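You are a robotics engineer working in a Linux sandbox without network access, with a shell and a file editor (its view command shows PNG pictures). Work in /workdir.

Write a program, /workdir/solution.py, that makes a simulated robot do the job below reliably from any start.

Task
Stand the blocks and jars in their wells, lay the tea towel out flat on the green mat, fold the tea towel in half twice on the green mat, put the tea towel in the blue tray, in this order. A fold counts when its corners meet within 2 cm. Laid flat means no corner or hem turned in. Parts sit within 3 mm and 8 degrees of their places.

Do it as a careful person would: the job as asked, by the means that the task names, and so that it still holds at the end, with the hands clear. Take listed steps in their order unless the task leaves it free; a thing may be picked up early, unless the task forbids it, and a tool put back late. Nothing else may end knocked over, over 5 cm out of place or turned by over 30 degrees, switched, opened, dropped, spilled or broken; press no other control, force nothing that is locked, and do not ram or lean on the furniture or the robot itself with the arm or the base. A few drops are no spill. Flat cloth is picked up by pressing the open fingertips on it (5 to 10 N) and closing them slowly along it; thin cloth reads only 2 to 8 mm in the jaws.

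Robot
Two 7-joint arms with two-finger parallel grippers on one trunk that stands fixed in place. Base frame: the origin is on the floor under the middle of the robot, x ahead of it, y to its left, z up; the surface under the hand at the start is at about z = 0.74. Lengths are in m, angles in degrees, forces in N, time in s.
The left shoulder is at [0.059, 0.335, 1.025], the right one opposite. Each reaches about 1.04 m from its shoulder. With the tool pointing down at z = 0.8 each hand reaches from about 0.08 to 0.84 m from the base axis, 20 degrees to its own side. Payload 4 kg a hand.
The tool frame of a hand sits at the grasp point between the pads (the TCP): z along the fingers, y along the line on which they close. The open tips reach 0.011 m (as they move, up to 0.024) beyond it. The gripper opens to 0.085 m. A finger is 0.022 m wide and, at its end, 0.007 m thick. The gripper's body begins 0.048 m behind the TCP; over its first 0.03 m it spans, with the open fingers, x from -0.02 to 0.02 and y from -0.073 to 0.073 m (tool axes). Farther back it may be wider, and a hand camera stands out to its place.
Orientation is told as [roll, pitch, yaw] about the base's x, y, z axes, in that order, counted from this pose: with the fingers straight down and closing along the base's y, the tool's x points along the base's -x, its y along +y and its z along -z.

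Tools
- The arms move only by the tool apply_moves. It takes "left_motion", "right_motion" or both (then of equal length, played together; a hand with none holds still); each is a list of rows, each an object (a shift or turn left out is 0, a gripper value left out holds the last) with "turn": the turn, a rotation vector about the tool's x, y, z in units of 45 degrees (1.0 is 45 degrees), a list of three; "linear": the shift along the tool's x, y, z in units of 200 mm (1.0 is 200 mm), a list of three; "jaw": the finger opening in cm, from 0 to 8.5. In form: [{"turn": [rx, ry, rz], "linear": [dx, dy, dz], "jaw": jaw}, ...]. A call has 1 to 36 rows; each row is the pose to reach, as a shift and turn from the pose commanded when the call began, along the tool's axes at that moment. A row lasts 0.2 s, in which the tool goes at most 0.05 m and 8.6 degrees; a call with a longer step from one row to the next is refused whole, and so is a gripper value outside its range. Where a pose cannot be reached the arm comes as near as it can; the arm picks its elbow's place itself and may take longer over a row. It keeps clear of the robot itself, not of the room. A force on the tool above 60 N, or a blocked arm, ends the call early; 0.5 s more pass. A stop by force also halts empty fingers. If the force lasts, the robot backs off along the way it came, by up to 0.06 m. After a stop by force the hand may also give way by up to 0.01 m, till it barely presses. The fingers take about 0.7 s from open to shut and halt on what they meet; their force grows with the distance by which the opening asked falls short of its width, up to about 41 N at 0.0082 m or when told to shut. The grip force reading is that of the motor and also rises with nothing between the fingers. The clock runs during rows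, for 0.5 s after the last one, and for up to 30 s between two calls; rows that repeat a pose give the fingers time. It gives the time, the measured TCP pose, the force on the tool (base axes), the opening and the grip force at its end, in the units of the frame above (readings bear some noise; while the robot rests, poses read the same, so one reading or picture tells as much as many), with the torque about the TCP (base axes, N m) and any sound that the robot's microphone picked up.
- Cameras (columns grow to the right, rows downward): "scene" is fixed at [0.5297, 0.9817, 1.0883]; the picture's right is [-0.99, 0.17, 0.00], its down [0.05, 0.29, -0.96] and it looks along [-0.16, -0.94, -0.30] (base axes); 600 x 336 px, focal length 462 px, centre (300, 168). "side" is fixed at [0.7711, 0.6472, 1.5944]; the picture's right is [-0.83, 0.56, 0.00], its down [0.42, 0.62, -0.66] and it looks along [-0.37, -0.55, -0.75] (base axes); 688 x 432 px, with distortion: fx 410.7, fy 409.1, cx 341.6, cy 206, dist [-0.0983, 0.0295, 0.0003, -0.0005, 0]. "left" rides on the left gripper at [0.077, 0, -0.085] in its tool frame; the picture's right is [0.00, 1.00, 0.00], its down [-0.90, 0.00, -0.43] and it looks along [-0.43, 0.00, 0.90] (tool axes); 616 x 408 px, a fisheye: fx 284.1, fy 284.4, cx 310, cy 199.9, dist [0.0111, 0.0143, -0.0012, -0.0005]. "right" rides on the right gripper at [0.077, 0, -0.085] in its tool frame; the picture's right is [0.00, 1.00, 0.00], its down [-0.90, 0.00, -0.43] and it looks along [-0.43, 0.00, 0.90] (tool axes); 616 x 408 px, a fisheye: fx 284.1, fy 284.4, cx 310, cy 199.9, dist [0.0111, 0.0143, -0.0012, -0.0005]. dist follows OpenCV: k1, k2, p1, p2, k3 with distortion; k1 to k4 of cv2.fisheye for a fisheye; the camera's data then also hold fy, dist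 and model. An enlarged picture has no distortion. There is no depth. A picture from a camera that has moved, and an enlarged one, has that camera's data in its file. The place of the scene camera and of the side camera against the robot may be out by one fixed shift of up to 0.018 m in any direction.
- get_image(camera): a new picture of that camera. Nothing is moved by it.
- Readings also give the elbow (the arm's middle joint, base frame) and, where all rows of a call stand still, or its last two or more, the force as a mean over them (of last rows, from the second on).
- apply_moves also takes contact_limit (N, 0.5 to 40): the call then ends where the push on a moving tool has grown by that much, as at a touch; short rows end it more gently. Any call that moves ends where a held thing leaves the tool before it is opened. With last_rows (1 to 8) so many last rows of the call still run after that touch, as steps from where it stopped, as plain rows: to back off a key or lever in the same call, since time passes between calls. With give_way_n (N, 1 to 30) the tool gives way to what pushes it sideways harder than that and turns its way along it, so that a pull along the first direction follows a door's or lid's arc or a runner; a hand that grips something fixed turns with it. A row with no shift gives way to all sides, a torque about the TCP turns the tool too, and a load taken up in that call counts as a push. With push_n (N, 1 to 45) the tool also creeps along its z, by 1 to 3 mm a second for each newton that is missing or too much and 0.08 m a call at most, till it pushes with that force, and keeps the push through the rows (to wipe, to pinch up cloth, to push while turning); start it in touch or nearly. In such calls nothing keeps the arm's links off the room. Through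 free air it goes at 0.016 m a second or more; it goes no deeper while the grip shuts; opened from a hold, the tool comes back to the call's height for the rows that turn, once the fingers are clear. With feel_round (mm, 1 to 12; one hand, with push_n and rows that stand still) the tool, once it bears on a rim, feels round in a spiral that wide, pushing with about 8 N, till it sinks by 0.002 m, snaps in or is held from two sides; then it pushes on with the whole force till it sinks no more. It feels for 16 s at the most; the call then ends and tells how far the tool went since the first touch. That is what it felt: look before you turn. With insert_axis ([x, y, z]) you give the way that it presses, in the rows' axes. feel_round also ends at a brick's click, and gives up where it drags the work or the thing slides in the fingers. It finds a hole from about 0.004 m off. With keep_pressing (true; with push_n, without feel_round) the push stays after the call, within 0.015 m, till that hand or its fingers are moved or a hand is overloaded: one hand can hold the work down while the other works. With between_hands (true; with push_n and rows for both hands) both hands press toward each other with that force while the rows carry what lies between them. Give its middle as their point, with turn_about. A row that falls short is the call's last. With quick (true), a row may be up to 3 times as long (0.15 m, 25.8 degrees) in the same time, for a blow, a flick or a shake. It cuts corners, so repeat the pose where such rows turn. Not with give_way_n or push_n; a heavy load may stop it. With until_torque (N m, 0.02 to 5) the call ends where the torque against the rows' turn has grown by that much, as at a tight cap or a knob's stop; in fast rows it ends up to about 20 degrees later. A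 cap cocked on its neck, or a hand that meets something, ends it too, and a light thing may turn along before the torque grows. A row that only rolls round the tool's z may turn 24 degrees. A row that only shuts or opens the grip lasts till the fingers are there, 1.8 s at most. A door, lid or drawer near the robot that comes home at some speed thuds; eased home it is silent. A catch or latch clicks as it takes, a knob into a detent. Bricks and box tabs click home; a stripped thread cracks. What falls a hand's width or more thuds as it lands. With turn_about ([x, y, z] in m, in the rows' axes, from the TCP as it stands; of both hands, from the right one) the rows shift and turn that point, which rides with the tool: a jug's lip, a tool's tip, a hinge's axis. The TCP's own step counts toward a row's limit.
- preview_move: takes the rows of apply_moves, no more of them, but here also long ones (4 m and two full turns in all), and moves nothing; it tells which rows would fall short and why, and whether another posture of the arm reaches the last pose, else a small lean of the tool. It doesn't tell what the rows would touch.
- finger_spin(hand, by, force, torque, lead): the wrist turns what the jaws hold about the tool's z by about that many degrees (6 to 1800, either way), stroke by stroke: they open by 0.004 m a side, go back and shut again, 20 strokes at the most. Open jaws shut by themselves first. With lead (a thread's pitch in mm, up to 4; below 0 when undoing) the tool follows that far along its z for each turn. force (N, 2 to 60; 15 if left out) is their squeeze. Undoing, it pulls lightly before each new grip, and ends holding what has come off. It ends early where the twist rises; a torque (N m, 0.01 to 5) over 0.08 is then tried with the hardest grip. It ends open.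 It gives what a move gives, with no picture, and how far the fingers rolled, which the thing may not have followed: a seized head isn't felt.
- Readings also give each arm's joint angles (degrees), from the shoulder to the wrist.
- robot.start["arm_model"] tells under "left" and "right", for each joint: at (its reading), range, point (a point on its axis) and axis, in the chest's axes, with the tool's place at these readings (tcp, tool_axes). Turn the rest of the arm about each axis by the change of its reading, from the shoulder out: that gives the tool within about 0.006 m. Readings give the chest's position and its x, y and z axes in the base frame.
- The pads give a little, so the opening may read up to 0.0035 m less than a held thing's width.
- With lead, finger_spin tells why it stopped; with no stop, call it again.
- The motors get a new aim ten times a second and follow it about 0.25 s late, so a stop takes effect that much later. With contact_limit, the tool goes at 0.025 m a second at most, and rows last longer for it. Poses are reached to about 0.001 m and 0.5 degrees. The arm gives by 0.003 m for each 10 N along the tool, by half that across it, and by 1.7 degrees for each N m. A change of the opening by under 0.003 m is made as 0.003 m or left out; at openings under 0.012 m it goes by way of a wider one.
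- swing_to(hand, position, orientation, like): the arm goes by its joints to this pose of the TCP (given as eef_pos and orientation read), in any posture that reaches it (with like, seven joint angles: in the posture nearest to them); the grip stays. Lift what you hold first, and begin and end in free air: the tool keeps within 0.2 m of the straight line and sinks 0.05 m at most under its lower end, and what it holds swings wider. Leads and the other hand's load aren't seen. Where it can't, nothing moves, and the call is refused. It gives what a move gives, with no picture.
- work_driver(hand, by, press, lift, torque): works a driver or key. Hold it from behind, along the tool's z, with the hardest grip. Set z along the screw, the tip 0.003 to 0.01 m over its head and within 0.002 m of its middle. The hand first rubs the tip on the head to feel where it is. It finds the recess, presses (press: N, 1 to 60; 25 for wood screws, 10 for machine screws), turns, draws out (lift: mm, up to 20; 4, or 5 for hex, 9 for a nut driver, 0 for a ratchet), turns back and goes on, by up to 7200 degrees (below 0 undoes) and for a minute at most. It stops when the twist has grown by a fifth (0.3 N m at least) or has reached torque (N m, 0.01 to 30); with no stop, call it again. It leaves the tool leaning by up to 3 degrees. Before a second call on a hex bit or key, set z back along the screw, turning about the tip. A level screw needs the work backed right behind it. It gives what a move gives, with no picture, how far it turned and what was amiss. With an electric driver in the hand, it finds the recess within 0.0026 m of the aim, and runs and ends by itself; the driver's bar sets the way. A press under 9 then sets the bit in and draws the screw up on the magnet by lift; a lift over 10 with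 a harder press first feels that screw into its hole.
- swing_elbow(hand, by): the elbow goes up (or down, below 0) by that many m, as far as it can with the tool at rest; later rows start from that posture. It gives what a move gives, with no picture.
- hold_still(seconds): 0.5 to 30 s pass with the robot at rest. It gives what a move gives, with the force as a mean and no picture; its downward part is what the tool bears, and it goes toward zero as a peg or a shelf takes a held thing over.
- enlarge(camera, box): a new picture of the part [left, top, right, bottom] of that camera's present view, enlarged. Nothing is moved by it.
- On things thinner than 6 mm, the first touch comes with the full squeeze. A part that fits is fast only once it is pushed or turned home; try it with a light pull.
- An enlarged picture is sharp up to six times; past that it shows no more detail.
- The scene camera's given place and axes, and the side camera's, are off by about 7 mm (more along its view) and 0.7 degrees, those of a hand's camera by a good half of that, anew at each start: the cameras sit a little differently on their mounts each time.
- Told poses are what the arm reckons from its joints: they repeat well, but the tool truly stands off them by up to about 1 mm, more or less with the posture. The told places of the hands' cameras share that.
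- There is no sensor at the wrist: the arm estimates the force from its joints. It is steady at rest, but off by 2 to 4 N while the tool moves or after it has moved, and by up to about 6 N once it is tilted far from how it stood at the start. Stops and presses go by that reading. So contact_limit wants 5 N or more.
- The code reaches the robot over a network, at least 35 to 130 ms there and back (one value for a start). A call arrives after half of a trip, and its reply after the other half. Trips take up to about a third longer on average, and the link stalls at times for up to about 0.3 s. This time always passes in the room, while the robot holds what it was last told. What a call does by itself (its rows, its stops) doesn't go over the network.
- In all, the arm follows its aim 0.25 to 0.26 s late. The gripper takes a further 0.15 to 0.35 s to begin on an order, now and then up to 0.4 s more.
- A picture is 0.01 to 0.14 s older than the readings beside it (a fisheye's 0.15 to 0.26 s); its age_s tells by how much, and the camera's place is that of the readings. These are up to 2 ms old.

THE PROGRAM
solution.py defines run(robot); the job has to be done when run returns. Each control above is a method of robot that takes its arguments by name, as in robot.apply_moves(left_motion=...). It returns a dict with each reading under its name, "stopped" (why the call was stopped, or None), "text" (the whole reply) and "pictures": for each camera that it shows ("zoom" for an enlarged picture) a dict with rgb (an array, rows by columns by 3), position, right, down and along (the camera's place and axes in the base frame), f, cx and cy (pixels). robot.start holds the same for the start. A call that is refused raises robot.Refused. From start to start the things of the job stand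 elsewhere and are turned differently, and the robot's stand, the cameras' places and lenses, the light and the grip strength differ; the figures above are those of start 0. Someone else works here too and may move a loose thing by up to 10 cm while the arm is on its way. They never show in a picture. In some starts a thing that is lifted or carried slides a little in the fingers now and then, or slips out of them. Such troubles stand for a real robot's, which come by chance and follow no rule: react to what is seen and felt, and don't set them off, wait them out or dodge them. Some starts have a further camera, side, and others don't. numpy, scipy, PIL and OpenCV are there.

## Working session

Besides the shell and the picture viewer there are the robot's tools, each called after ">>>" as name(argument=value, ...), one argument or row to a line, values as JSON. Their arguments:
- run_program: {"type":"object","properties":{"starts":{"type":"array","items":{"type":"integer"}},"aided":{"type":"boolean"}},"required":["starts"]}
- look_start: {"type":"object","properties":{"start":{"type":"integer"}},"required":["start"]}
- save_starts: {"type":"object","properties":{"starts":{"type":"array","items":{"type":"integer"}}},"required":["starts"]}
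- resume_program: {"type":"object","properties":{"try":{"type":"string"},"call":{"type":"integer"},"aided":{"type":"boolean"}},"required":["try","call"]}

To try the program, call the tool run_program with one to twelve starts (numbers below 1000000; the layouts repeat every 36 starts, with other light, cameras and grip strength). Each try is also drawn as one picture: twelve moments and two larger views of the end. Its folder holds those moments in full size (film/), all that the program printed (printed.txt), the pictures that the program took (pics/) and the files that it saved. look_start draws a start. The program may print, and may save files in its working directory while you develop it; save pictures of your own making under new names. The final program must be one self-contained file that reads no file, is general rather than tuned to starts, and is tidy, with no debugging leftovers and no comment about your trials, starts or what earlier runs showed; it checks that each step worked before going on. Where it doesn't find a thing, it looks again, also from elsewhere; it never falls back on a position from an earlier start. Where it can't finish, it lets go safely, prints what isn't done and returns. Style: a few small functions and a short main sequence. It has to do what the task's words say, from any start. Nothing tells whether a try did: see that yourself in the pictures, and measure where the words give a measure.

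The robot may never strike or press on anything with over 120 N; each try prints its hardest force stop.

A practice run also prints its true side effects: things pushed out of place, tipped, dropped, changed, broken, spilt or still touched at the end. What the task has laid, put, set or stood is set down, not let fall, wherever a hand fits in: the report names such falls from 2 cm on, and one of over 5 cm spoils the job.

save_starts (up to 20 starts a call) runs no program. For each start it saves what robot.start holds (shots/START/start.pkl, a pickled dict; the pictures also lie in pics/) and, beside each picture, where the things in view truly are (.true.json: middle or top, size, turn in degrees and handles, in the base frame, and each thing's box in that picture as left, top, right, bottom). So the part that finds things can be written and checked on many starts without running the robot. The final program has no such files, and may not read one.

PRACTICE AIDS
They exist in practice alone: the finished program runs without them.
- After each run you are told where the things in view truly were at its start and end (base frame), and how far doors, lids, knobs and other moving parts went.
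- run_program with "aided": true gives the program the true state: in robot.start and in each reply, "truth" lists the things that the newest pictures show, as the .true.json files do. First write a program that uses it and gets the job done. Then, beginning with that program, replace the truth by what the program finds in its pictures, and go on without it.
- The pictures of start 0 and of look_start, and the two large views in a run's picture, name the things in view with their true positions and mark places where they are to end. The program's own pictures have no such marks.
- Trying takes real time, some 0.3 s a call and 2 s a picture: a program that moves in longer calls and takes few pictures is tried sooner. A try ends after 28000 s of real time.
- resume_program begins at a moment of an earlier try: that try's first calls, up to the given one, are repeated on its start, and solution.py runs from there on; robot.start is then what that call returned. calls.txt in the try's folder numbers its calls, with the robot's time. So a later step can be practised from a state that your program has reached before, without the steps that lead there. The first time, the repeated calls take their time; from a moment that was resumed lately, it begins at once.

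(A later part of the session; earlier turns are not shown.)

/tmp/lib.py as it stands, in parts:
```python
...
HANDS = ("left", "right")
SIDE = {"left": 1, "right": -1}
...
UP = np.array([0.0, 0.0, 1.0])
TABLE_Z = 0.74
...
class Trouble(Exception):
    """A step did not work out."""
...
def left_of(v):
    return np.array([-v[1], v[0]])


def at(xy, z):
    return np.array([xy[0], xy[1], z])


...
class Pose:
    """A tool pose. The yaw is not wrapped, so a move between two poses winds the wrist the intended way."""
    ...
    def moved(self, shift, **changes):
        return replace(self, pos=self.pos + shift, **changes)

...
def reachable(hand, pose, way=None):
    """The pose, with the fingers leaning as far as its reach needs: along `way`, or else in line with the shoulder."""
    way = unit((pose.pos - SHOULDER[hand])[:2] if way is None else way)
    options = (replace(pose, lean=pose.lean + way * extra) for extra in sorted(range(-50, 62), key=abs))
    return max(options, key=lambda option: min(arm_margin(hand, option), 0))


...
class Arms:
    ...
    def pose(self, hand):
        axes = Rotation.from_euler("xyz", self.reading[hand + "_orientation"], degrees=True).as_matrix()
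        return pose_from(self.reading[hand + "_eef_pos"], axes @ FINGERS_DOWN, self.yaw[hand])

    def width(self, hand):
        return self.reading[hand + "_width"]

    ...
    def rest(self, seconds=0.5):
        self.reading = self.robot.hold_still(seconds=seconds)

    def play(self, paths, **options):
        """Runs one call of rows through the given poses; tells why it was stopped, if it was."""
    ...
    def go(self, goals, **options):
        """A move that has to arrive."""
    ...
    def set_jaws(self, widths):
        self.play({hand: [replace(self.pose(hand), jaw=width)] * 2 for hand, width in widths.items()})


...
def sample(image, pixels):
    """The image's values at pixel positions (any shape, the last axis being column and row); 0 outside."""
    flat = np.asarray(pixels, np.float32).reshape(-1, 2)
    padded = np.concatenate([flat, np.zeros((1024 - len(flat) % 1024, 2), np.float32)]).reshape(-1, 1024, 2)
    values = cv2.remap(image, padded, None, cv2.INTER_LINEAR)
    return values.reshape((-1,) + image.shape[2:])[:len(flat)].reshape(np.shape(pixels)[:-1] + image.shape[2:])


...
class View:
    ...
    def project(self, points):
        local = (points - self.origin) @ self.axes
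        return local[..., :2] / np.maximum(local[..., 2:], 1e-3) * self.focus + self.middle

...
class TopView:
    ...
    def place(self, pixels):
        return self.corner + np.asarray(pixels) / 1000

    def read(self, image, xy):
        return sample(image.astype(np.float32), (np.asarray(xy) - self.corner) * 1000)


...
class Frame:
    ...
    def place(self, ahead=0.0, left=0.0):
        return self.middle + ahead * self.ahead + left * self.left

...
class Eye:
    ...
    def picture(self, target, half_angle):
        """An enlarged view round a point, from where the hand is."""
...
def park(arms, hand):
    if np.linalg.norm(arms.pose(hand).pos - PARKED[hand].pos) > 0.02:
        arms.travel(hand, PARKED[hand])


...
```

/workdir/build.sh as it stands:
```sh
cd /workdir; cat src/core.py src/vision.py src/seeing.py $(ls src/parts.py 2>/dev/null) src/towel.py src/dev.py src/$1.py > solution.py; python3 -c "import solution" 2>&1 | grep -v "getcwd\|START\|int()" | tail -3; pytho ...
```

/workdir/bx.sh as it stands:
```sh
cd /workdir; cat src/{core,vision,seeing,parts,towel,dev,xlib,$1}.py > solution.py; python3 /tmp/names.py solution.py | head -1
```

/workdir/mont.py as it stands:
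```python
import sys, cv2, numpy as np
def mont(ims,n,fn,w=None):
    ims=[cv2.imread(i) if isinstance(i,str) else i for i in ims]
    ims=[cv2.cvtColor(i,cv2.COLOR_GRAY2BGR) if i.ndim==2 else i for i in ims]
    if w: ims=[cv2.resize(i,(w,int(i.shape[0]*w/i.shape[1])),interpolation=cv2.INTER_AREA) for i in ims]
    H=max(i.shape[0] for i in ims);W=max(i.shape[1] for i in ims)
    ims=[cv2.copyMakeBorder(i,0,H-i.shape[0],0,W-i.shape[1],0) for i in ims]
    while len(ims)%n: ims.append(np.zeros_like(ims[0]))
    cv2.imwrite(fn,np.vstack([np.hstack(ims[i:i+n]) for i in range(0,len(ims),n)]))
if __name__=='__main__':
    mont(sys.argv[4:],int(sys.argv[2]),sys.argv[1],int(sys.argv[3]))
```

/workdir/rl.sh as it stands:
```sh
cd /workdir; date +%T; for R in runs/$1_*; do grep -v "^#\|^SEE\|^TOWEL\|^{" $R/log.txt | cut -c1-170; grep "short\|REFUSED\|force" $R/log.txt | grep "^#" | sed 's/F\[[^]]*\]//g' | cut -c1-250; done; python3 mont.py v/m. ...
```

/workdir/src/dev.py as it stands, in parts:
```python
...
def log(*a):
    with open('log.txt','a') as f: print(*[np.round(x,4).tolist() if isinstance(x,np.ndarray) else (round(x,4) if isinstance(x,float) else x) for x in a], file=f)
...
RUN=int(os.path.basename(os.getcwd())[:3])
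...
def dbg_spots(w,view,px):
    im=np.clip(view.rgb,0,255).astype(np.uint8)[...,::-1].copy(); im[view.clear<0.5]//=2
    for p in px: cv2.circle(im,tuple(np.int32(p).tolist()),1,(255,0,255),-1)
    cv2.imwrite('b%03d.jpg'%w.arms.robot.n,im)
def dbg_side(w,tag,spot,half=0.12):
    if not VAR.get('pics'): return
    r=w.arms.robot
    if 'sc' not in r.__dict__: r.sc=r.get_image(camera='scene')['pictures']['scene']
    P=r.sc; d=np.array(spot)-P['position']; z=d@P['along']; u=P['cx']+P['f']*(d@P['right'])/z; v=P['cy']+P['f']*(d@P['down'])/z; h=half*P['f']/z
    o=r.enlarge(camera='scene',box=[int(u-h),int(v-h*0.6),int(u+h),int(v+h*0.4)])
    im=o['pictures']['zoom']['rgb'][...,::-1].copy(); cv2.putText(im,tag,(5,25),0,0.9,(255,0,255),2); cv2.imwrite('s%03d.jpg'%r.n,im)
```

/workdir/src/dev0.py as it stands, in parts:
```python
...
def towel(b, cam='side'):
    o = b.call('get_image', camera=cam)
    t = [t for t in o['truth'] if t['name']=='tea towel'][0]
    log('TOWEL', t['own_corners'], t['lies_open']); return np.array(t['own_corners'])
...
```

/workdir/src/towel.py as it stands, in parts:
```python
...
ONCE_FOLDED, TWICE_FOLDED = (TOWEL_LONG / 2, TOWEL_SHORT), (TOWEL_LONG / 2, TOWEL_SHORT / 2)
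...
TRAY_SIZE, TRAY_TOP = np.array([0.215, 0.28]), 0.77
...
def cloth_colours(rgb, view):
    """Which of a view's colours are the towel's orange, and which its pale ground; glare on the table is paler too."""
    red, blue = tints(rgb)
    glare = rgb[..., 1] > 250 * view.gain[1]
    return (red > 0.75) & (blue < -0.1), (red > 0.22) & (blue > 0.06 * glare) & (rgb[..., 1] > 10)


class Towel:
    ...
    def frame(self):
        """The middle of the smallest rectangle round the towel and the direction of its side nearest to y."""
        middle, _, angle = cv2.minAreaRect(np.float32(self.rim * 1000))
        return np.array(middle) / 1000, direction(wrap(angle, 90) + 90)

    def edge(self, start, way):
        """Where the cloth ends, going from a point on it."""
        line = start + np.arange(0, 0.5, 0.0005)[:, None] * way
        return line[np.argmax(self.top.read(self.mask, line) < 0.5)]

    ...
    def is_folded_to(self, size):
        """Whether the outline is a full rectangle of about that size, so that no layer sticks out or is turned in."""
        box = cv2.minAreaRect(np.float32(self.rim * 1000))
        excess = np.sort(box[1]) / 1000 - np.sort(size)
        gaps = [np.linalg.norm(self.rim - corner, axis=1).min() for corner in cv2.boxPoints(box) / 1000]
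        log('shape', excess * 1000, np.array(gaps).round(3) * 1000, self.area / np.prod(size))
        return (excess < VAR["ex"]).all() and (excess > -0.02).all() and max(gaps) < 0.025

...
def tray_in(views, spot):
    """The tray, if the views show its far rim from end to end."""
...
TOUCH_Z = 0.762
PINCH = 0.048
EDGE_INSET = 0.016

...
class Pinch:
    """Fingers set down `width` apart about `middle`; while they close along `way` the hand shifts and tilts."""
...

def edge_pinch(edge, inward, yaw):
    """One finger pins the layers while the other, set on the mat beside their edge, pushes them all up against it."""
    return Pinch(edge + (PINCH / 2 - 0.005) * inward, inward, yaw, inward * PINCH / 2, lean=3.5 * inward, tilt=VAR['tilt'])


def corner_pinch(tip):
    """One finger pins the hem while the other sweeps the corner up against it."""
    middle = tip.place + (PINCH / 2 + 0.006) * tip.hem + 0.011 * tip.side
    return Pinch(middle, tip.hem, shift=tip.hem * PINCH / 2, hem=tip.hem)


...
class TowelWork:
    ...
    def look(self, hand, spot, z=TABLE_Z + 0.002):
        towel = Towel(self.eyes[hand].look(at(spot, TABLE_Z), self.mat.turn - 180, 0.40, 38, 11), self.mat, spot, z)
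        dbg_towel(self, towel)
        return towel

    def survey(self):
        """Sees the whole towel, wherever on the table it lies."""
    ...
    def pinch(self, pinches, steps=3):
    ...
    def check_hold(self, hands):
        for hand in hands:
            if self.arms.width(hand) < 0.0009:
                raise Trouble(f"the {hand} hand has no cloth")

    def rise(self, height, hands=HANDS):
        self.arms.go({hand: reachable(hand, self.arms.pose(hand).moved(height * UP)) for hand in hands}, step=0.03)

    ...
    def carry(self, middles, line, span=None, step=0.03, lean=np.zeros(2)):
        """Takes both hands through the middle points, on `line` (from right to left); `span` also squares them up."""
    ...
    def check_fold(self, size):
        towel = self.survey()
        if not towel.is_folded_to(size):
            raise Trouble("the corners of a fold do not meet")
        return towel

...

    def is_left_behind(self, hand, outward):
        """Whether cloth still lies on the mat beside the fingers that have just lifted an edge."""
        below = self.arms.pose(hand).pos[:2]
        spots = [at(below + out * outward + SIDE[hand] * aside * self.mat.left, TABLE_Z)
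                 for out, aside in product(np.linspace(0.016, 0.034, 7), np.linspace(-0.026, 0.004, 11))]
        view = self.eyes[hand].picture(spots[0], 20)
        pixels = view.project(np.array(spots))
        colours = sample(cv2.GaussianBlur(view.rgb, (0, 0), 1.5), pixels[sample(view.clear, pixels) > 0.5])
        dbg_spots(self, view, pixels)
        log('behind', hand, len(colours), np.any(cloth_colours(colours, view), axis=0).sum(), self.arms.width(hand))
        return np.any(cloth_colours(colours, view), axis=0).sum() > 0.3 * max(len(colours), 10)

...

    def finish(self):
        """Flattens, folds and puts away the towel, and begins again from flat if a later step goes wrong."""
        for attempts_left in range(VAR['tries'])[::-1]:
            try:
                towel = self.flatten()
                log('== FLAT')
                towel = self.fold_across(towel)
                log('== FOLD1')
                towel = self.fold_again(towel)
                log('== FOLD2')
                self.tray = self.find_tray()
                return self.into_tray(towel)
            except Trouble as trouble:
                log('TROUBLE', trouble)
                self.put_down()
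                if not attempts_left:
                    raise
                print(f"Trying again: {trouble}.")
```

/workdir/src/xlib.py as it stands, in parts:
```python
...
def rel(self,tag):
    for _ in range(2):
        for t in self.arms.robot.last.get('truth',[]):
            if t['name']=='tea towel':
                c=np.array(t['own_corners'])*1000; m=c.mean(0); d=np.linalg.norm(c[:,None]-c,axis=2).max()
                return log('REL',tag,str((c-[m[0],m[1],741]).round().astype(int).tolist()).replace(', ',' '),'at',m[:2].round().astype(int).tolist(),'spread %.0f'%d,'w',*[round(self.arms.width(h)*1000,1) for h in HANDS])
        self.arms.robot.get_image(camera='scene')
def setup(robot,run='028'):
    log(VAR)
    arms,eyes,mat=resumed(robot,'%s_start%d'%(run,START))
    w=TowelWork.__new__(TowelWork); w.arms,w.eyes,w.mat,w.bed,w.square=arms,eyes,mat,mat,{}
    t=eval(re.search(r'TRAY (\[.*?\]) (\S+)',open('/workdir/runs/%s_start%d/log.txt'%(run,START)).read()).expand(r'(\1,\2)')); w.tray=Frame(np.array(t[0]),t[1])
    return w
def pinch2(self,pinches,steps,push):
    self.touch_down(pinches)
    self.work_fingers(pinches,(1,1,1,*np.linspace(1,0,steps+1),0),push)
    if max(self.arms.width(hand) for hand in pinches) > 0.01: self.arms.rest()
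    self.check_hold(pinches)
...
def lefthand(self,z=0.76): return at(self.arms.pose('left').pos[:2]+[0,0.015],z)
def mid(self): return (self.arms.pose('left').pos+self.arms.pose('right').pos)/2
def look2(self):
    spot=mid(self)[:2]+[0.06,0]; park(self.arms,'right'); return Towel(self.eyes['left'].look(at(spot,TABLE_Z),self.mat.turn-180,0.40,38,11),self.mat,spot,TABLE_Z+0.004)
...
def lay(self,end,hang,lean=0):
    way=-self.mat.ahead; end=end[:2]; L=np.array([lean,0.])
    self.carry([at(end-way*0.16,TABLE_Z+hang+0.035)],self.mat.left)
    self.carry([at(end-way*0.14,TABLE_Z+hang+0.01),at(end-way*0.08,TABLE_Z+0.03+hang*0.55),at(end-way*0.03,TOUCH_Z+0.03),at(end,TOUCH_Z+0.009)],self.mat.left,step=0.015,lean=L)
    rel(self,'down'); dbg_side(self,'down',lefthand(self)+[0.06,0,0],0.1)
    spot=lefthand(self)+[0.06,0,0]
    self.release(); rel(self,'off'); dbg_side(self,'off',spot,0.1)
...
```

View /workdir/v/m.png

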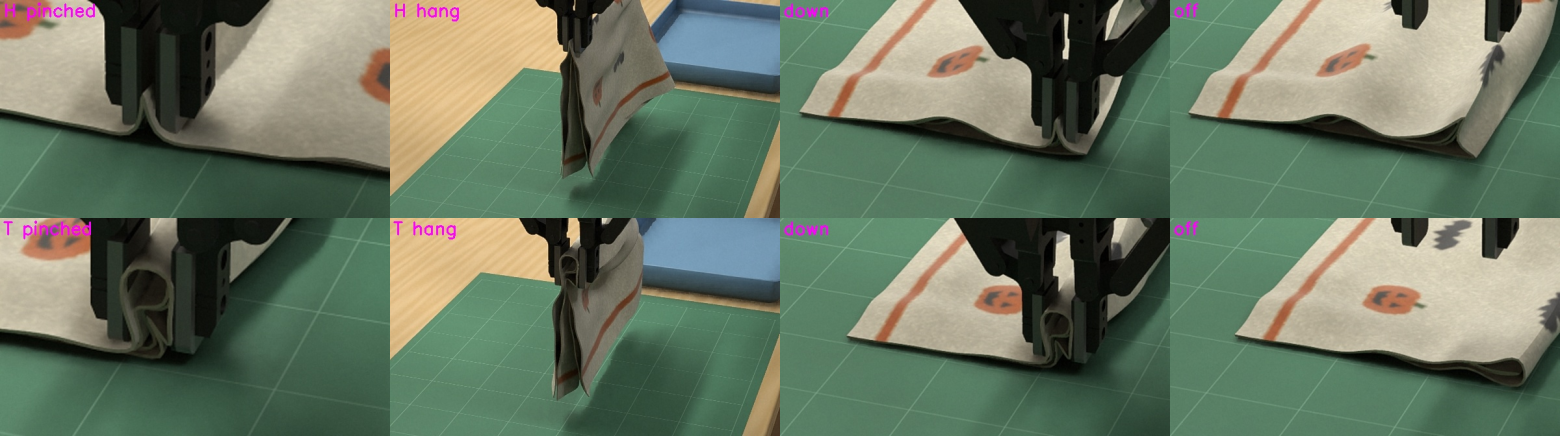

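```bash
cd /workdir && cat >> src/xlib.py <<'EOF'
def edge2(self,towel,side,over,w,inset=0.016,tilt=0):
    middle,line=towel.frame(); outward=-side*left_of(line); P={}
    for hand,yaw in (("left",-90),("right",-270)):
        end=towel.edge(towel.edge(middle,outward)-0.03*outward,SIDE[hand]*line)
        e=towel.edge(end-inset*SIDE[hand]*line,outward)
        P[hand]=Pinch(e-(over+w/2)*outward,-outward,yaw,-outward*w/2,width=w,lean=-3.5*outward*(over<0),tilt=tilt)
    return P,outward
def iron(self,hems,outward,back=0.045,push=4,sweep=0.06):
    P={h:Pinch(e-back*outward,outward,y,width=0.002) for (h,e),y in zip(hems.items(),(-90,-270))}
    poses={h:reachable(h,Pose(at(p.middle,TOUCH_Z+0.011),self.arms.pose(h).yaw,jaw=0.0),self.mat.left) for h,p in P.items()}
    self.arms.go({h:p.moved(0.04*UP) for h,p in poses.items()}); self.arms.set_jaws({h:0.0 for h in HANDS}); self.arms.go(poses,step=0.01)
    self.arms.play({h:[self.arms.pose(h).moved(at(outward*sweep/2*s,0),jaw=sweep*s) for s in (0,0,0,0,*np.linspace(0,1,9))] for h in HANDS},push_n=push)
    self.rise(0.05)
def C(self,towel,side,over,w,short=0.008,low=0.012,tilt=0,push=7):
    spot=at(towel.middle+0.11*self.mat.left,0.75)
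    P,outward=edge2(self,towel,side,over,w,tilt=tilt); pinch2(self,P,13,push)
    dbg_side(self,'pinched',lefthand(self),0.06); rel(self,'pinched')
    starts={hand:self.arms.pose(hand) for hand in HANDS}
    hems={hand:towel.edge(pose.pos[:2],-outward) for hand,pose in starts.items()}
    spans={hand:hems[hand]+(over+w+short)*outward-pose.pos[:2] for hand,pose in starts.items()}
    top=0.158-over-w-0.012
    def arc(*shares):
        self.arms.go({hand:[reachable(hand,replace(pose,pos=at(pose.pos[:2]+s*spans[hand],TOUCH_Z+0.003+top*np.sin(np.pi*s)**0.9+low*s),lean=np.zeros(2))) for s in shares] for hand,pose in starts.items()},step=0.015)
    arc(0.05,0.1,0.16,0.22,0.3,0.4,0.5,0.6,0.7,0.8,0.9,0.95,1)
    view=spot-at(outward*0.09,0)
    dbg_side(self,'down',view,0.1); rel(self,'down')
    self.arms.play({hand:[self.arms.pose(hand).moved(at(-outward*shift,0),jaw=jaw) for shift,jaw in ((0,0.01),(0,0.025),(0.002,0.045),(0.005,0.065),(0.008,0.08),(0.008,0.08))] for hand in HANDS})
    dbg_side(self,'open',view,0.1); rel(self,'open')
    self.rise(0.05); rel(self,'off'); dbg_side(self,'off',view,0.1)
    iron(self,hems,-outward); rel(self,'ironed'); dbg_side(self,'ironed',view,0.1)
def T2(self,towel,side,over,w,push=8,inset=0.02):
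    P,outward=edge2(self,towel,side,over,w,inset); pinch2(self,P,16,push)
    rel(self,'T pinched'); dbg_side(self,'T pinched',lefthand(self),0.06)
    end=mid(self); hang=0.158-over-w
    self.rise(0.14); self.arms.rest(); rel(self,'T hang'); dbg_side(self,'T hang',lefthand(self,0.84),0.17)
    end=end[:2]-outward*0.03
    self.carry([at(end-outward*0.13,TABLE_Z+hang+0.035)],self.mat.left)
    self.carry([at(end-outward*0.11,TABLE_Z+hang+0.01),at(end-outward*0.07,TABLE_Z+0.03+hang*0.55),at(end-outward*0.03,TOUCH_Z+0.03),at(end,TOUCH_Z+0.009)],self.mat.left,step=0.015)
    spot=lefthand(self)-at(outward*0.03,0); rel(self,'down'); dbg_side(self,'down',spot,0.1)
    self.arms.play({hand:[self.arms.pose(hand).moved(at(outward*shift,0),jaw=jaw) for shift,jaw in ((0,0.01),(0.004,0.025),(0.01,0.045),(0.016,0.065),(0.022,0.08),(0.022,0.08))] for hand in HANDS})
    self.rise(0.05); rel(self,'off'); dbg_side(self,'off',spot,0.1)
EOF
cat > src/e15.py <<'EOF'
VAR=dict(steps=12,tries=1,ex=0.05,bias=0.002,tilt=3,pics=1)
def run(robot):
    try:
        w=setup(robot); towel=w.survey(); rel(w,'start')
        C(w,towel,1,*{47:(-0.005,0.048),48:(0.0155,0.048)}[RUN])
        T2(w,look2(w),-1,*{47:(0.0155,0.05),48:(-0.005,0.07)}[RUN])
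    except Exception as e:
        import traceback; log(traceback.format_exc()[-700:])
EOF
bash bx.sh e15
```

```text
undefined {}
```

>>> resume_program(
  try="028_start115",
  call=126,
  aided=true,
)

```text
start 115: the program ran to its end; ended at 364 s after 49 calls; force stops 0; side effects: none; picture: runs/047_start115/film.png
truly, at the start (base frame, m): round printing block middle [0.457, 0.418, 0.769], turned -142.0 degrees; square printing block middle [0.378, 0.557, 0.769], turned -70.0 degrees; oblong printing block middle [0.473, 0.495, 0.769], turned -82.0 degrees; three-sided printing block middle [0.396, 0.446, 0.769], turned 175.0 degrees; six-sided printing block middle [0.463, 0.557, 0.769], turned -78.0 degrees; ink jar middle [0.362, 0.375, 0.752], turned 0.0 degrees; ink jar middle [0.391, 0.494, 0.77], turned -126.0 degrees; tea towel middle [0.542, 0.165, 0.76], its own corners [[0.561, 0.021, 0.741], [0.602, 0.188, 0.741], [0.487, 0.256, 0.741], [0.476, 0.145, 0.741]], 26% lying open; green mat top [0.503, 0.12, 0.74], turned -90.0 degrees; linen tray top [0.437, -0.308, 0.744], turned -90.0 degrees; printing set board middle [0.513, 0.495, 0.748], turned -90.0 degrees; printing block holder middle [0.598, 0.495, 0.758], turned -90.0 degrees
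truly, at the end (base frame, m): round printing block middle [0.457, 0.419, 0.769], turned -142.0 degrees; square printing block middle [0.378, 0.558, 0.769], turned -70.0 degrees; oblong printing block middle [0.473, 0.496, 0.769], turned -82.0 degrees; three-sided printing block middle [0.396, 0.447, 0.769], turned 175.0 degrees; six-sided printing block middle [0.463, 0.558, 0.769], turned -78.0 degrees; ink jar middle [0.36, 0.381, 0.752], turned 0.0 degrees; ink jar middle [0.391, 0.495, 0.77], turned -126.0 degrees; tea towel middle [0.448, 0.048, 0.747], its own corners [[0.411, 0.166, 0.744], [0.422, -0.032, 0.744], [0.348, 0.168, 0.743], [0.352, 0.163, 0.741]], 28% lying open; green mat top [0.503, 0.12, 0.74], turned -90.0 degrees; linen tray top [0.437, -0.308, 0.744], turned -90.0 degrees; blue tray middle [0.437, -0.308, 0.755], turned -90.0 degrees; printing set board middle [0.513, 0.496, 0.748], turned -90.0 degrees; printing block holder middle [0.598, 0.496, 0.758], turned -90.0 degrees
```

>>> resume_program(
  try="028_start115",
  call=126,
  aided=true,
)

```text
start 115: the program ran to its end; ended at 363 s after 49 calls; force stops 0; side effects: none; picture: runs/048_start115/film.png
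truly, at the start (base frame, m): round printing block middle [0.457, 0.418, 0.769], turned -142.0 degrees; square printing block middle [0.378, 0.557, 0.769], turned -70.0 degrees; oblong printing block middle [0.473, 0.495, 0.769], turned -82.0 degrees; three-sided printing block middle [0.396, 0.446, 0.769], turned 175.0 degrees; six-sided printing block middle [0.463, 0.557, 0.769], turned -78.0 degrees; ink jar middle [0.362, 0.375, 0.752], turned 0.0 degrees; ink jar middle [0.391, 0.494, 0.77], turned -126.0 degrees; tea towel middle [0.542, 0.165, 0.76], its own corners [[0.561, 0.021, 0.741], [0.602, 0.188, 0.741], [0.487, 0.256, 0.741], [0.476, 0.145, 0.741]], 26% lying open; green mat top [0.503, 0.12, 0.74], turned -90.0 degrees; linen tray top [0.437, -0.308, 0.744], turned -90.0 degrees; printing set board middle [0.513, 0.495, 0.748], turned -90.0 degrees; printing block holder middle [0.598, 0.495, 0.758], turned -90.0 degrees
truly, at the end (base frame, m): round printing block middle [0.457, 0.419, 0.769], turned -142.0 degrees; square printing block middle [0.378, 0.558, 0.769], turned -70.0 degrees; oblong printing block middle [0.473, 0.496, 0.769], turned -82.0 degrees; three-sided printing block middle [0.396, 0.447, 0.769], turned 175.0 degrees; six-sided printing block middle [0.463, 0.558, 0.769], turned -78.0 degrees; ink jar middle [0.36, 0.381, 0.752], turned 0.0 degrees; ink jar middle [0.391, 0.495, 0.77], turned -126.0 degrees; tea towel middle [0.476, 0.041, 0.753], its own corners [[0.524, 0.132, 0.741], [0.542, 0.122, 0.741], [0.408, 0.154, 0.749], [0.395, 0.014, 0.743]], 19% lying open; green mat top [0.503, 0.12, 0.74], turned -90.0 degrees; linen tray top [0.437, -0.308, 0.744], turned -90.0 degrees; blue tray middle [0.437, -0.308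, 0.755], turned -90.0 degrees; printing set board middle [0.513, 0.496, 0.748], turned -90.0 degrees; printing block holder middle [0.598, 0.496, 0.758], turned -90.0 degrees
```

```bash
cd /workdir && bash rl.sh 047; bash rl.sh 048; python3 mont.py v/m.png 5 340 runs/047_*/s*.jpg runs/047_*/t005.jpg runs/048_*/s*.jpg; python3 - <<'EOF'
import glob,cv2,numpy as np
from mont import mont
I=[]
for r in ('047','048'):
    F=[cv2.imread(f) for f in sorted(glob.glob('runs/%s_*/s*.jpg'%r))]
    I+=F+[np.zeros_like(F[0])]*(10-len(F))
mont(I,5,'v/m.png',340)
EOF
```

```text
01:54:02
REL start [[160 -2 0] [156 2 0] [-161 3 2] [-156 -4 0]] at [500, 171] spread 321 w 85.1 35.2
REL pinched [[139 -4 0] [139 1 6] [-142 5 2] [-137 -2 0]] at [484, 170] spread 281 w 7.8 4.8
REL down [[20 -3 10] [20 2 14] [-23 4 2] [-18 -2 0]] at [368, 171] spread 45 w 7.0 4.8
REL open [[11 -3 20] [-1 2 15] [-7 4 2] [-3 -2 0]] at [352, 171] spread 26 w 80.7 80.7
REL off [[11 -3 20] [-1 2 15] [-7 4 2] [-3 -2 0]] at [352, 171] spread 26 w 80.7 80.7
REL ironed [[5 -2 13] [-1 2 12] [-5 4 2] [0 -3 0]] at [339, 170] spread 16 w 60.7 60.3
REL T pinched [[26 0 3] [-6 0 18] [-12 2 2] [-8 -3 0]] at [358, 167] spread 39 w 3.0 5.2
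REL T hang [[36 37 137] [-28 -102 5] [-6 35 2] [-2 30 0]] at [350, 131] spread 202 w 3.0 5.2
REL down [[32 51 3] [38 -149 2] [-36 51 2] [-32 46 0]] at [384, 117] spread 213 w 3.0 4.4
REL off [[28 50 3] [39 -148 3] [-35 52 2] [-31 47 0]] at [383, 116] spread 213 w 80.3 80.7
01:54:02
REL start [[160 -2 0] [156 2 0] [-161 3 2] [-156 -4 0]] at [500, 171] spread 321 w 85.1 35.2
REL pinched [[144 -1 0] [131 1 2] [-140 3 2] [-135 -4 0]] at [485, 170] spread 284 w 6.3 3.7
REL down [[52 0 7] [34 2 7] [-46 4 2] [-40 -4 0]] at [388, 170] spread 97 w 3.7 3.7
REL open [[52 -1 8] [38 3 10] [-48 2 2] [-42 -5 0]] at [390, 171] spread 99 w 79.9 79.9
REL off [[52 -1 8] [38 3 10] [-48 2 2] [-42 -5 0]] at [390, 171] spread 99 w 79.9 79.9
REL ironed [[54 -2 8] [40 2 10] [-50 2 2] [-45 -4 0]] at [392, 170] spread 104 w 60.7 60.7
REL T pinched [[40 3 11] [20 1 21] [-12 0 15] [-48 -4 1]] at [416, 163] spread 90 w 2.2 7.0
REL T hang [[32 6 0] [36 -14 0] [4 78 152] [-73 -70 0]] at [400, 86] spread 225 w 2.2 6.7
REL down [[50 24 0] [70 13 1] [-42 56 16] [-78 -92 2]] at [472, 107] spread 181 w 2.2 6.7
REL off [[57 26 0] [75 16 0] [-59 48 8] [-72 -92 2]] at [467, 106] spread 182 w 80.3 79.5
```

View /workdir/v/m.png

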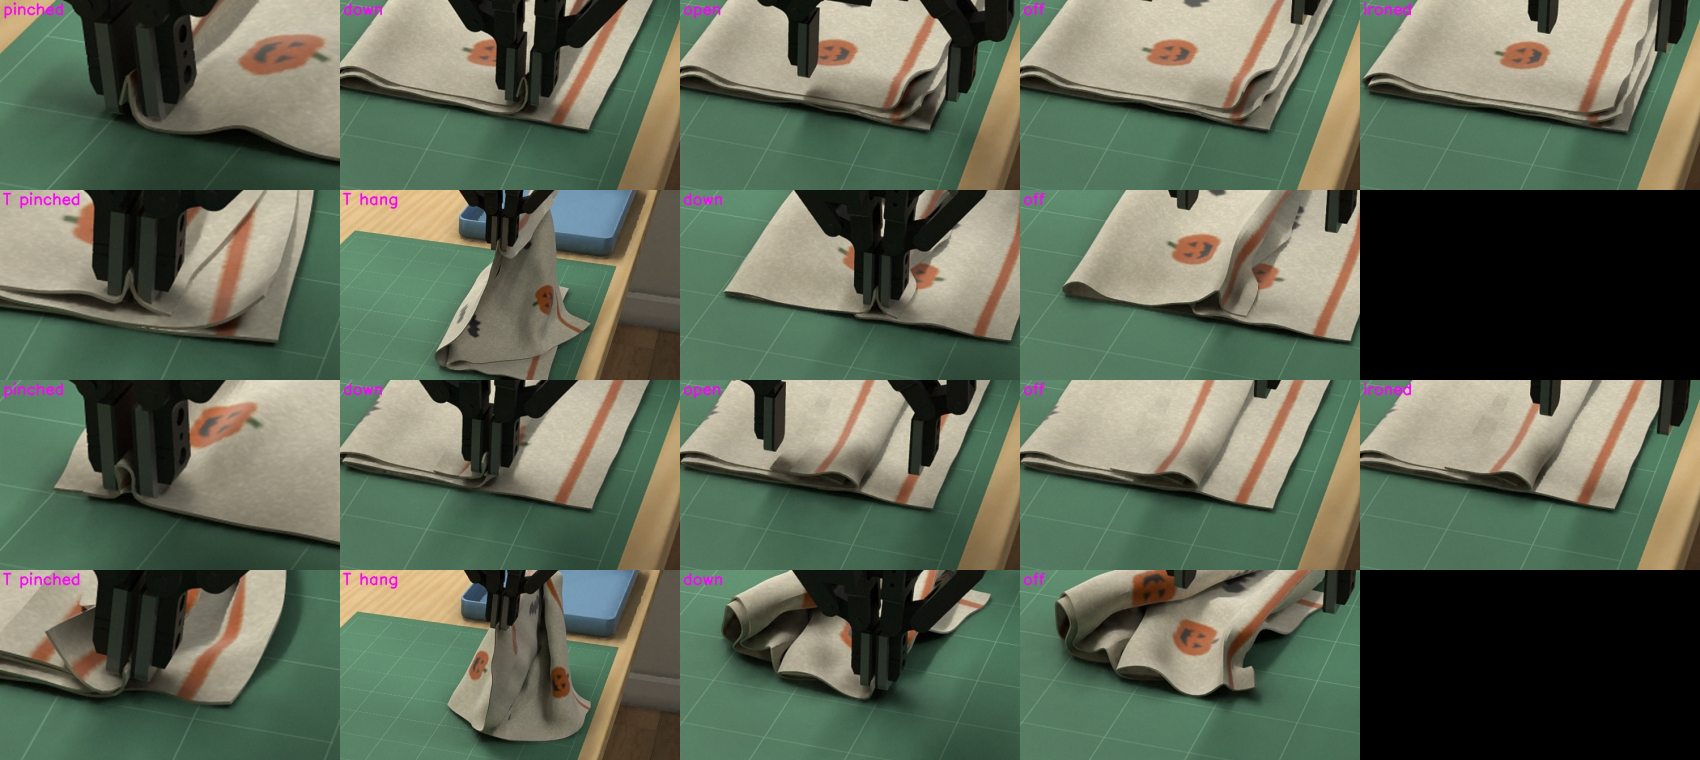

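```bash
cd /workdir && sed -n '124,130p;150,160p' runs/047_start115/calls.txt | cut -c1-100; grep -n -B2 "REL ironed" runs/047_start115/log.txt | cut -c1-120; grep -A8 "REL ironed" runs/047_start115/log.txt | cut -c1-80;  ls runs/047_start115/pics | head -3
```

```text
124 266.4 s swing_to
125 268.2 s apply_moves
126 268.3 s enlarge
127 269.4 s hold_still
128 269.5 s get_image
129 269.7 s get_image
130 270.6 s swing_to
150 309.7 s apply_moves
151 310.7 s apply_moves
152 310.9 s enlarge
153 311.9 s apply_moves
154 319.9 s swing_to
155 320.9 s apply_moves
156 325.8 s swing_to
157 327.1 s apply_moves
158 327.2 s enlarge
159 332.2 s swing_to
160 333.8 s apply_moves
32-# 24 mv 12s 309.7 l [0.3528 0.1605 0.7636] [0.1 -0.2 -90.0] F[1.8 0.0 1.6] w0.0607 g0 e[0.27 0.21 1.37] | r [0.3482 -
33-# 25 mv 4s 310.7 l [0.3535 0.1604 0.8139] [0.1 -0.2 -90.0] F[0.3 -0.3 -1.5] w0.0607 g0 e[0.22 0.23 1.4] | r [0.3485 -
34:REL ironed [[5 -2 13] [-1 2 12] [-5 4 2] [0 -3 0]] at [339, 170] spread 16 w 60.7 60.3
REL ironed [[5 -2 13] [-1 2 12] [-5 4 2] [0 -3 0]] at [339, 170] spread 16 w 60.
# 26 enlarge 1s    
# 27 mv 1s 311.9 r [0.3485 -0.0414 0.8995] [-0.1 0.1 89.4] F[0.3 -2.3 -0.4] w0.0
# 28 swing_to 9s 319.9 r [0.4498 -0.4 0.9701] [0.0 0.0 179.8] F[0.8 -0.2 2.0] w0
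# 29 mv 1s 320.9 l [0.3533 0.1601 0.8999] [0.2 -0.3 -90.0] F[0.7 1.6 -1.8] w0.06
# 30 swing_to 5s 325.8 l [0.4104 0.0596 1.0485] [0.0 0.2 179.9] F[1.6 0.4 -0.7] 
# 31 mv 1s 327.1 l [0.4102 0.0607 1.0486] [0.1 -0.3 179.9] F[2.1 -0.4 -1.1] w0.0
# 32 enlarge 2s    
# 33 swing_to 4s 332.2 l [0.3754 0.1559 0.9004] [-0.2 0.0 -89.9] F[1.6 -0.9 -0.2
157_zoom.json
157_zoom.png
159_left.json
```

```bash
cd /workdir && python3 - <<'EOF'
s=open('src/xlib.py').read()
s=s.replace("def edge2(self,towel,side,over,w,inset=0.016,tilt=0):","def edge2(self,towel,side,over,w,inset=0.016,tilt=0,lean=3.5):").replace("lean=-3.5*outward*(over<0)","lean=-lean*outward*(over<0)")
s=s.replace("def T2(self,towel,side,over,w,push=8,inset=0.02):\n    P,outward=edge2(self,towel,side,over,w,inset)","def T2(self,towel,side,over,w,push=8,inset=0.02,tilt=0,lean=7):\n    P,outward=edge2(self,towel,side,over,w,inset,tilt,lean)")
open('src/xlib.py','w').write(s)
EOF
cat > src/e15.py <<'EOF'
VAR=dict(steps=12,tries=1,ex=0.05,bias=0.002,tilt=3,pics=1)
def run(robot):
    try:
        w=setup(robot); towel=w.look('left',np.array([0.41,0.06])); rel(w,'start')
        T2(w,towel,-1,*{49:(-0.005,0.052,9,0.02,4),50:(-0.005,0.072,9,0.02,5,5)}[RUN])
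    except Exception as e:
        import traceback; log(traceback.format_exc()[-700:])
EOF
cat > mm.sh <<'EOF'
cd /workdir; python3 - "$@" <<'PY'
import glob,cv2,sys,numpy as np
from mont import mont
n,w=int(sys.argv[1]),int(sys.argv[2]); I=[]
for r in sys.argv[3:]:
    F=[cv2.imread(f) for f in sorted(glob.glob('runs/%s_*/s*.jpg'%r))]
    I+=F+[np.zeros((336,600,3),np.uint8)]*(-len(F)%n)
mont(I,n,'v/m.png',w)
PY
EOF
bash bx.sh e15
```

```text
undefined {}
```

>>> resume_program(
  try="047_start115",
  call=157,
  aided=true,
)

```text
start 115: the program ran to its end; ended at 365 s after 23 calls; force stops 0; side effects: none; picture: runs/049_start115/film.png
truly, at the start (base frame, m): round printing block middle [0.457, 0.418, 0.769], turned -142.0 degrees; square printing block middle [0.378, 0.557, 0.769], turned -70.0 degrees; oblong printing block middle [0.473, 0.495, 0.769], turned -82.0 degrees; three-sided printing block middle [0.396, 0.446, 0.769], turned 175.0 degrees; six-sided printing block middle [0.463, 0.557, 0.769], turned -78.0 degrees; ink jar middle [0.362, 0.375, 0.752], turned 0.0 degrees; ink jar middle [0.391, 0.494, 0.77], turned -126.0 degrees; tea towel middle [0.542, 0.165, 0.76], its own corners [[0.561, 0.021, 0.741], [0.602, 0.188, 0.741], [0.487, 0.256, 0.741], [0.476, 0.145, 0.741]], 26% lying open; green mat top [0.503, 0.12, 0.74], turned -90.0 degrees; linen tray top [0.437, -0.308, 0.744], turned -90.0 degrees; printing set board middle [0.513, 0.495, 0.748], turned -90.0 degrees; printing block holder middle [0.598, 0.495, 0.758], turned -90.0 degrees
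truly, at the end (base frame, m): round printing block middle [0.457, 0.419, 0.769], turned -142.0 degrees; square printing block middle [0.378, 0.558, 0.769], turned -70.0 degrees; oblong printing block middle [0.473, 0.496, 0.769], turned -82.0 degrees; three-sided printing block middle [0.396, 0.447, 0.769], turned 175.0 degrees; six-sided printing block middle [0.463, 0.558, 0.769], turned -78.0 degrees; ink jar middle [0.36, 0.381, 0.752], turned 0.0 degrees; ink jar middle [0.391, 0.495, 0.77], turned -126.0 degrees; tea towel middle [0.456, 0.058, 0.749], its own corners [[0.394, 0.167, 0.773], [0.393, 0.171, 0.773], [0.399, 0.173, 0.741], [0.42, 0.053, 0.742]], 24% lying open; green mat top [0.503, 0.12, 0.74], turned -90.0 degrees; linen tray top [0.437, -0.308, 0.744], turned -90.0 degrees; blue tray middle [0.437, -0.308, 0.755], turned -90.0 degrees; printing set board middle [0.513, 0.496, 0.748], turned -90.0 degrees; printing block holder middle [0.598, 0.496, 0.758], turned -90.0 degrees
```

>>> resume_program(
  try="047_start115",
  call=157,
  aided=true,
)

```text
start 115: the program ran to its end; ended at 365 s after 23 calls; force stops 0; side effects: none; picture: runs/050_start115/film.png
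truly, at the start (base frame, m): round printing block middle [0.457, 0.418, 0.769], turned -142.0 degrees; square printing block middle [0.378, 0.557, 0.769], turned -70.0 degrees; oblong printing block middle [0.473, 0.495, 0.769], turned -82.0 degrees; three-sided printing block middle [0.396, 0.446, 0.769], turned 175.0 degrees; six-sided printing block middle [0.463, 0.557, 0.769], turned -78.0 degrees; ink jar middle [0.362, 0.375, 0.752], turned 0.0 degrees; ink jar middle [0.391, 0.494, 0.77], turned -126.0 degrees; tea towel middle [0.542, 0.165, 0.76], its own corners [[0.561, 0.021, 0.741], [0.602, 0.188, 0.741], [0.487, 0.256, 0.741], [0.476, 0.145, 0.741]], 26% lying open; green mat top [0.503, 0.12, 0.74], turned -90.0 degrees; linen tray top [0.437, -0.308, 0.744], turned -90.0 degrees; printing set board middle [0.513, 0.495, 0.748], turned -90.0 degrees; printing block holder middle [0.598, 0.495, 0.758], turned -90.0 degrees
truly, at the end (base frame, m): round printing block middle [0.457, 0.419, 0.769], turned -142.0 degrees; square printing block middle [0.378, 0.558, 0.769], turned -70.0 degrees; oblong printing block middle [0.473, 0.496, 0.769], turned -82.0 degrees; three-sided printing block middle [0.396, 0.447, 0.769], turned 175.0 degrees; six-sided printing block middle [0.463, 0.558, 0.769], turned -78.0 degrees; ink jar middle [0.36, 0.381, 0.752], turned 0.0 degrees; ink jar middle [0.391, 0.495, 0.77], turned -126.0 degrees; tea towel middle [0.462, 0.064, 0.748], its own corners [[0.393, 0.166, 0.759], [0.393, 0.163, 0.756], [0.395, 0.165, 0.741], [0.387, 0.159, 0.741]], 23% lying open; green mat top [0.503, 0.12, 0.74], turned -90.0 degrees; linen tray top [0.437, -0.308, 0.744], turned -90.0 degrees; blue tray middle [0.437, -0.308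, 0.755], turned -90.0 degrees; printing set board middle [0.513, 0.496, 0.748], turned -90.0 degrees; printing block holder middle [0.598, 0.496, 0.758], turned -90.0 degrees
```

```bash
cd /workdir && bash rl.sh 049; bash rl.sh 050; bash mm.sh 4 400 049 050
```

```text
02:01:13
REL start [[5 -2 13] [-1 2 12] [-5 4 2] [0 -3 0]] at [339, 170] spread 16 w 85.1 60.3
REL T pinched [[3 -2 32] [1 4 32] [7 2 2] [-11 -4 2]] at [376, 170] spread 33 w 3.7 6.3
REL T hang [[14 31 169] [12 37 168] [18 35 139] [-46 -103 1]] at [366, 137] spread 226 w 3.7 6.3
REL down [[-2 27 38] [-3 33 38] [-4 31 8] [9 -90 2]] at [411, 143] spread 129 w 3.7 6.3
REL off [[-8 26 32] [-8 30 32] [-2 32 0] [18 -88 1]] at [402, 141] spread 125 w 79.9 80.7
02:01:14
REL start [[5 -2 13] [-1 2 12] [-5 4 2] [0 -3 0]] at [339, 170] spread 16 w 85.1 60.3
REL T pinched [[1 2 20] [3 -2 24] [3 0 2] [-6 0 0]] at [397, 162] spread 26 w 7.8 6.7
REL T hang [[0 4 156] [2 -2 160] [3 0 136] [-4 -2 122]] at [397, 162] spread 38 w 7.0 6.3
REL down [[3 4 27] [6 -1 31] [2 1 6] [-12 -3 0]] at [425, 160] spread 36 w 7.0 6.3
REL off [[1 3 18] [1 0 15] [3 2 0] [-5 -4 0]] at [392, 163] spread 20 w 79.9 79.9
```

View /workdir/v/m.png

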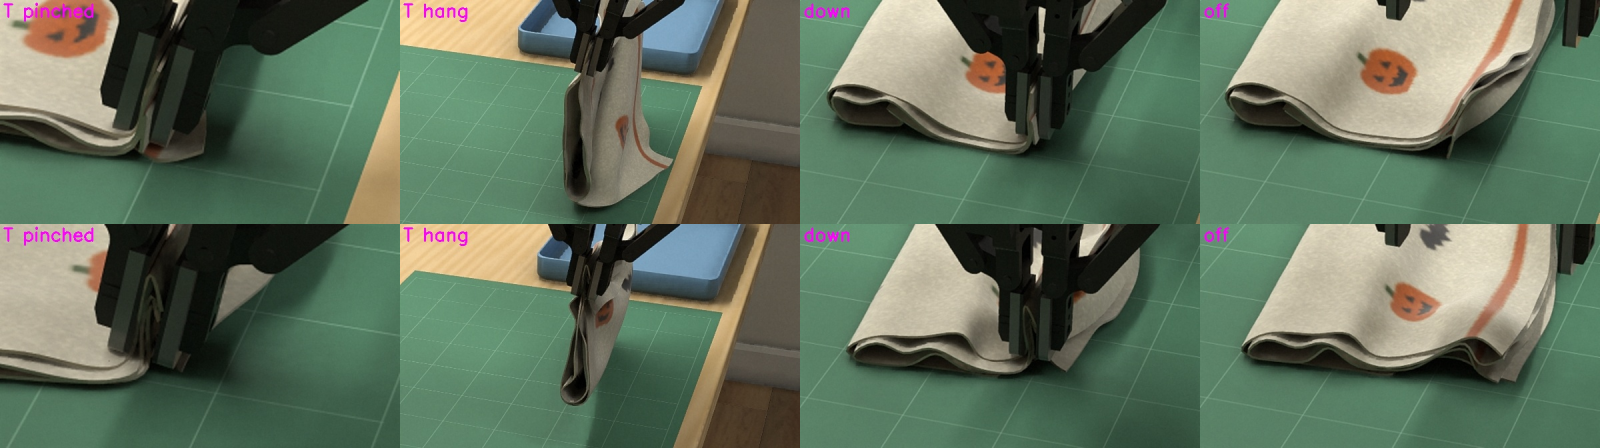

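```bash
cd /workdir && cp src/towel.py src/towel_zig.bak && python3 - <<'EOF'
s=open('src/towel.py').read()
a=s.index('def edge_pinch('); b=s.index('def corner_pinch(')
s=s[:a]+'''def edge_pinch(edge, inward, yaw, width):
    """One finger pins the layers while the other, set on the mat beside their edge, pushes them all up against it."""
    lean, tilt = VAR['lean'][width > PINCH]
    return Pinch(edge + (width / 2 - EDGE_GAP) * inward, inward, yaw, inward * width / 2, width, lean=lean * inward, tilt=tilt)


'''+s[b:]
s=s.replace("PINCH = 0.048\nEDGE_INSET = 0.016","PINCH, DEEP_PINCH = 0.048, 0.076\nEDGE_INSET, EDGE_GAP = 0.018, 0.005")
a=s.index('    def is_left_behind('); b=s.index('    def finish(')
s=s[:a]+'''    def shift_hands(self, shift, step=0.012):
        self.arms.go({hand: reachable(hand, self.arms.pose(hand).moved(shift)) for hand in HANDS}, step=step)

    def is_left_behind(self, hand, outward):
        """Whether cloth still lies on the mat where the fingers have just peeled an edge up."""
        below = self.arms.pose(hand).pos[:2]
        spots = [at(below + out * outward + SIDE[hand] * aside * self.mat.left, TABLE_Z)
                 for out, aside in product(np.linspace(0.038, 0.056, 7), np.linspace(-0.026, 0.004, 11))]
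        view = self.eyes[hand].picture(spots[0], 20)
        pixels = view.project(np.array(spots))
        colours = sample(cv2.GaussianBlur(view.rgb, (0, 0), 1.5), pixels[sample(view.clear, pixels) > 0.5])
        dbg_spots(self, view, pixels)
        log('behind', hand, len(colours), np.any(cloth_colours(colours, view), axis=0).sum(), self.arms.width(hand))
        return np.any(cloth_colours(colours, view), axis=0).sum() > 0.3 * max(len(colours), 10)

    def lay_edge(self, outward, width, floor=TABLE_Z):
        """Lets the gathered edge spring open, then pins it with one finger and smooths it outward with the other."""
        def fingers(pose, opening, shift):
            return pose.moved(at(outward * shift, 0), jaw=opening)

        poses = {hand: self.arms.pose(hand) for hand in HANDS}
        dbg_x(self, 'down')
        self.arms.play({hand: [fingers(pose, 0.08 * share, (width - 0.04) * share ** 2) for share in (0.15, 0.3, 0.55, 0.8, 1, 1)]
                        for hand, pose in poses.items()})
        self.rise(0.045)
        dbg_x(self, 'off')
        poses = {hand: reachable(hand, Pose(at(pose.pos[:2] + 0.007 * outward, floor + 0.033), pose.yaw, jaw=0.014), self.mat.left)
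                 for hand, pose in poses.items()}
        self.arms.go({hand: [pose.moved(0.04 * UP)] * 3 + [pose] for hand, pose in poses.items()}, step=0.012)
        self.arms.play({hand: [fingers(self.arms.pose(hand), opening, (opening - 0.014) / 2)
                               for opening in (0.014, 0.014, 0.014, *np.arange(0.014, width + 0.005, 0.004))] for hand in HANDS}, push_n=VAR['iron'])
        self.rise(0.06)
        dbg_x(self, 'ironed')

    def lift_edge(self, towel, size, side, width):
        """Peels up all layers at both ends of the far edge (side 1) or the near one (side -1); gives the towel as it lay."""
        for _ in range(3):
            middle, line = towel.frame()
            outward, pinches = -side * left_of(line), {}
            for hand, yaw in (("left", -90), ("right", -270)):
                end = towel.edge(towel.edge(middle, outward) - 0.03 * outward, SIDE[hand] * line)
                pinches[hand] = edge_pinch(towel.edge(end - EDGE_INSET * SIDE[hand] * line, outward), -outward, yaw, width)
            self.pinch(pinches, round(width / 0.0038))
            dbg_x(self, 'pinched', 0.06)
            self.shift_hands(at(-0.035 * outward, 0.05))
            if not any([self.is_left_behind(hand, outward) for hand in HANDS]):
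                return towel
            dbg_x(self, 'missed')
            self.shift_hands(at(0.04 * outward, -0.042))
            self.lay_edge(outward, width)
            towel = self.check_fold(size)
        raise Trouble("the layers of the towel could not be picked up together")

    def fold_again(self, towel):
        """Takes the far edge of the once folded towel over in an arc and lays it on the near edge."""
        towel = self.lift_edge(towel, ONCE_FOLDED, 1, PINCH)
        outward, paths = left_of(towel.frame()[1]), {}
        for hand in HANDS:
            pose = self.arms.pose(hand)
            end = towel.edge(pose.pos[:2], outward) - (PINCH + VAR['short']) * outward
            lean = pose.lean - (pose.lean @ outward) * outward
            paths[hand] = [reachable(hand, Pose(at(end - back * outward, TOUCH_Z + height), pose.yaw, lean)) for back, height in ARC]
        self.arms.go(paths, step=0.015)
        self.check_hold(HANDS)
        self.lay_edge(outward, PINCH)
        return self.check_fold(TWICE_FOLDED)

    def into_tray(self, towel):
        """Carries the folded towel by its open edge, which keeps the corners together, and lays it in the tray."""
        def over(ahead, height):
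            return at(self.tray.place(ahead), TOUCH_Z + 0.014 + height)

        self.lift_edge(towel, TWICE_FOLDED, -1, DEEP_PINCH)
        self.rise(0.11)
        dbg_x(self, 'hang', 0.17, 0.84)
        self.carry([over(0.082, 0.15)], self.tray.left)
        views = [self.eyes[hand].picture(at(self.tray.place(0.05, SIDE[hand] * 0.1), TRAY_TOP), 38) for hand in HANDS]
        seen = tray_in(views, self.tray.middle)
        if seen and np.linalg.norm(seen.middle - self.tray.middle) > 0.012:
            self.tray = seen
            self.carry([over(0.082, 0.15)], self.tray.left)
        self.carry([over(0.082, 0.095), over(0.045, 0.065), over(0.01, 0.03), over(-0.008, 0)], self.tray.left, step=0.012)
        self.lay_edge(-self.tray.ahead, DEEP_PINCH, TABLE_Z + 0.004)
        park(self.arms, "left")
        towel = self.look("right", self.tray.middle, TABLE_Z + 0.012)
        if max(map(self.gap_to_tray, towel.rim)) > 0 or not towel.is_folded_to(TWICE_FOLDED):
            raise Trouble("the towel does not lie folded in the tray")

'''+s[b:]
s=s.replace("EDGE_INSET, EDGE_GAP = 0.018, 0.005","EDGE_INSET, EDGE_GAP = 0.018, 0.005\nARC = ((0.155, 0.09), (0.11, 0.11), (0.065, 0.095), (0.022, 0.052), (0.009, 0.035), (0, 0.015))")
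open('src/towel.py','w').write(s)
x=open('src/xlib.py').read()
x+='''
def dbg_x(w,tag,half=0.1,z=0.76):
    if 'truth' in w.arms.robot.start: rel(w,tag)
    dbg_side(w,tag,lefthand(w,z),half)
'''
open('src/xlib.py','w').write(x)
EOF
cat > src/e15.py <<'EOF'
VAR=dict(steps=12,tries=1,ex=0.05,bias=0.002,pics=1,short=0.003,iron=4,lean=((2.3,2),{51:(3,2),52:(1,1.5)}[RUN]))
def run(robot):
    try:
        w=setup(robot); towel=w.look('left',np.array([0.41,0.06])); rel(w,'start')
        w.into_tray(towel)
    except Exception as e:
        import traceback; log(traceback.format_exc()[-700:])
EOF
bash bx.sh e15
```

```text
undefined {}
```

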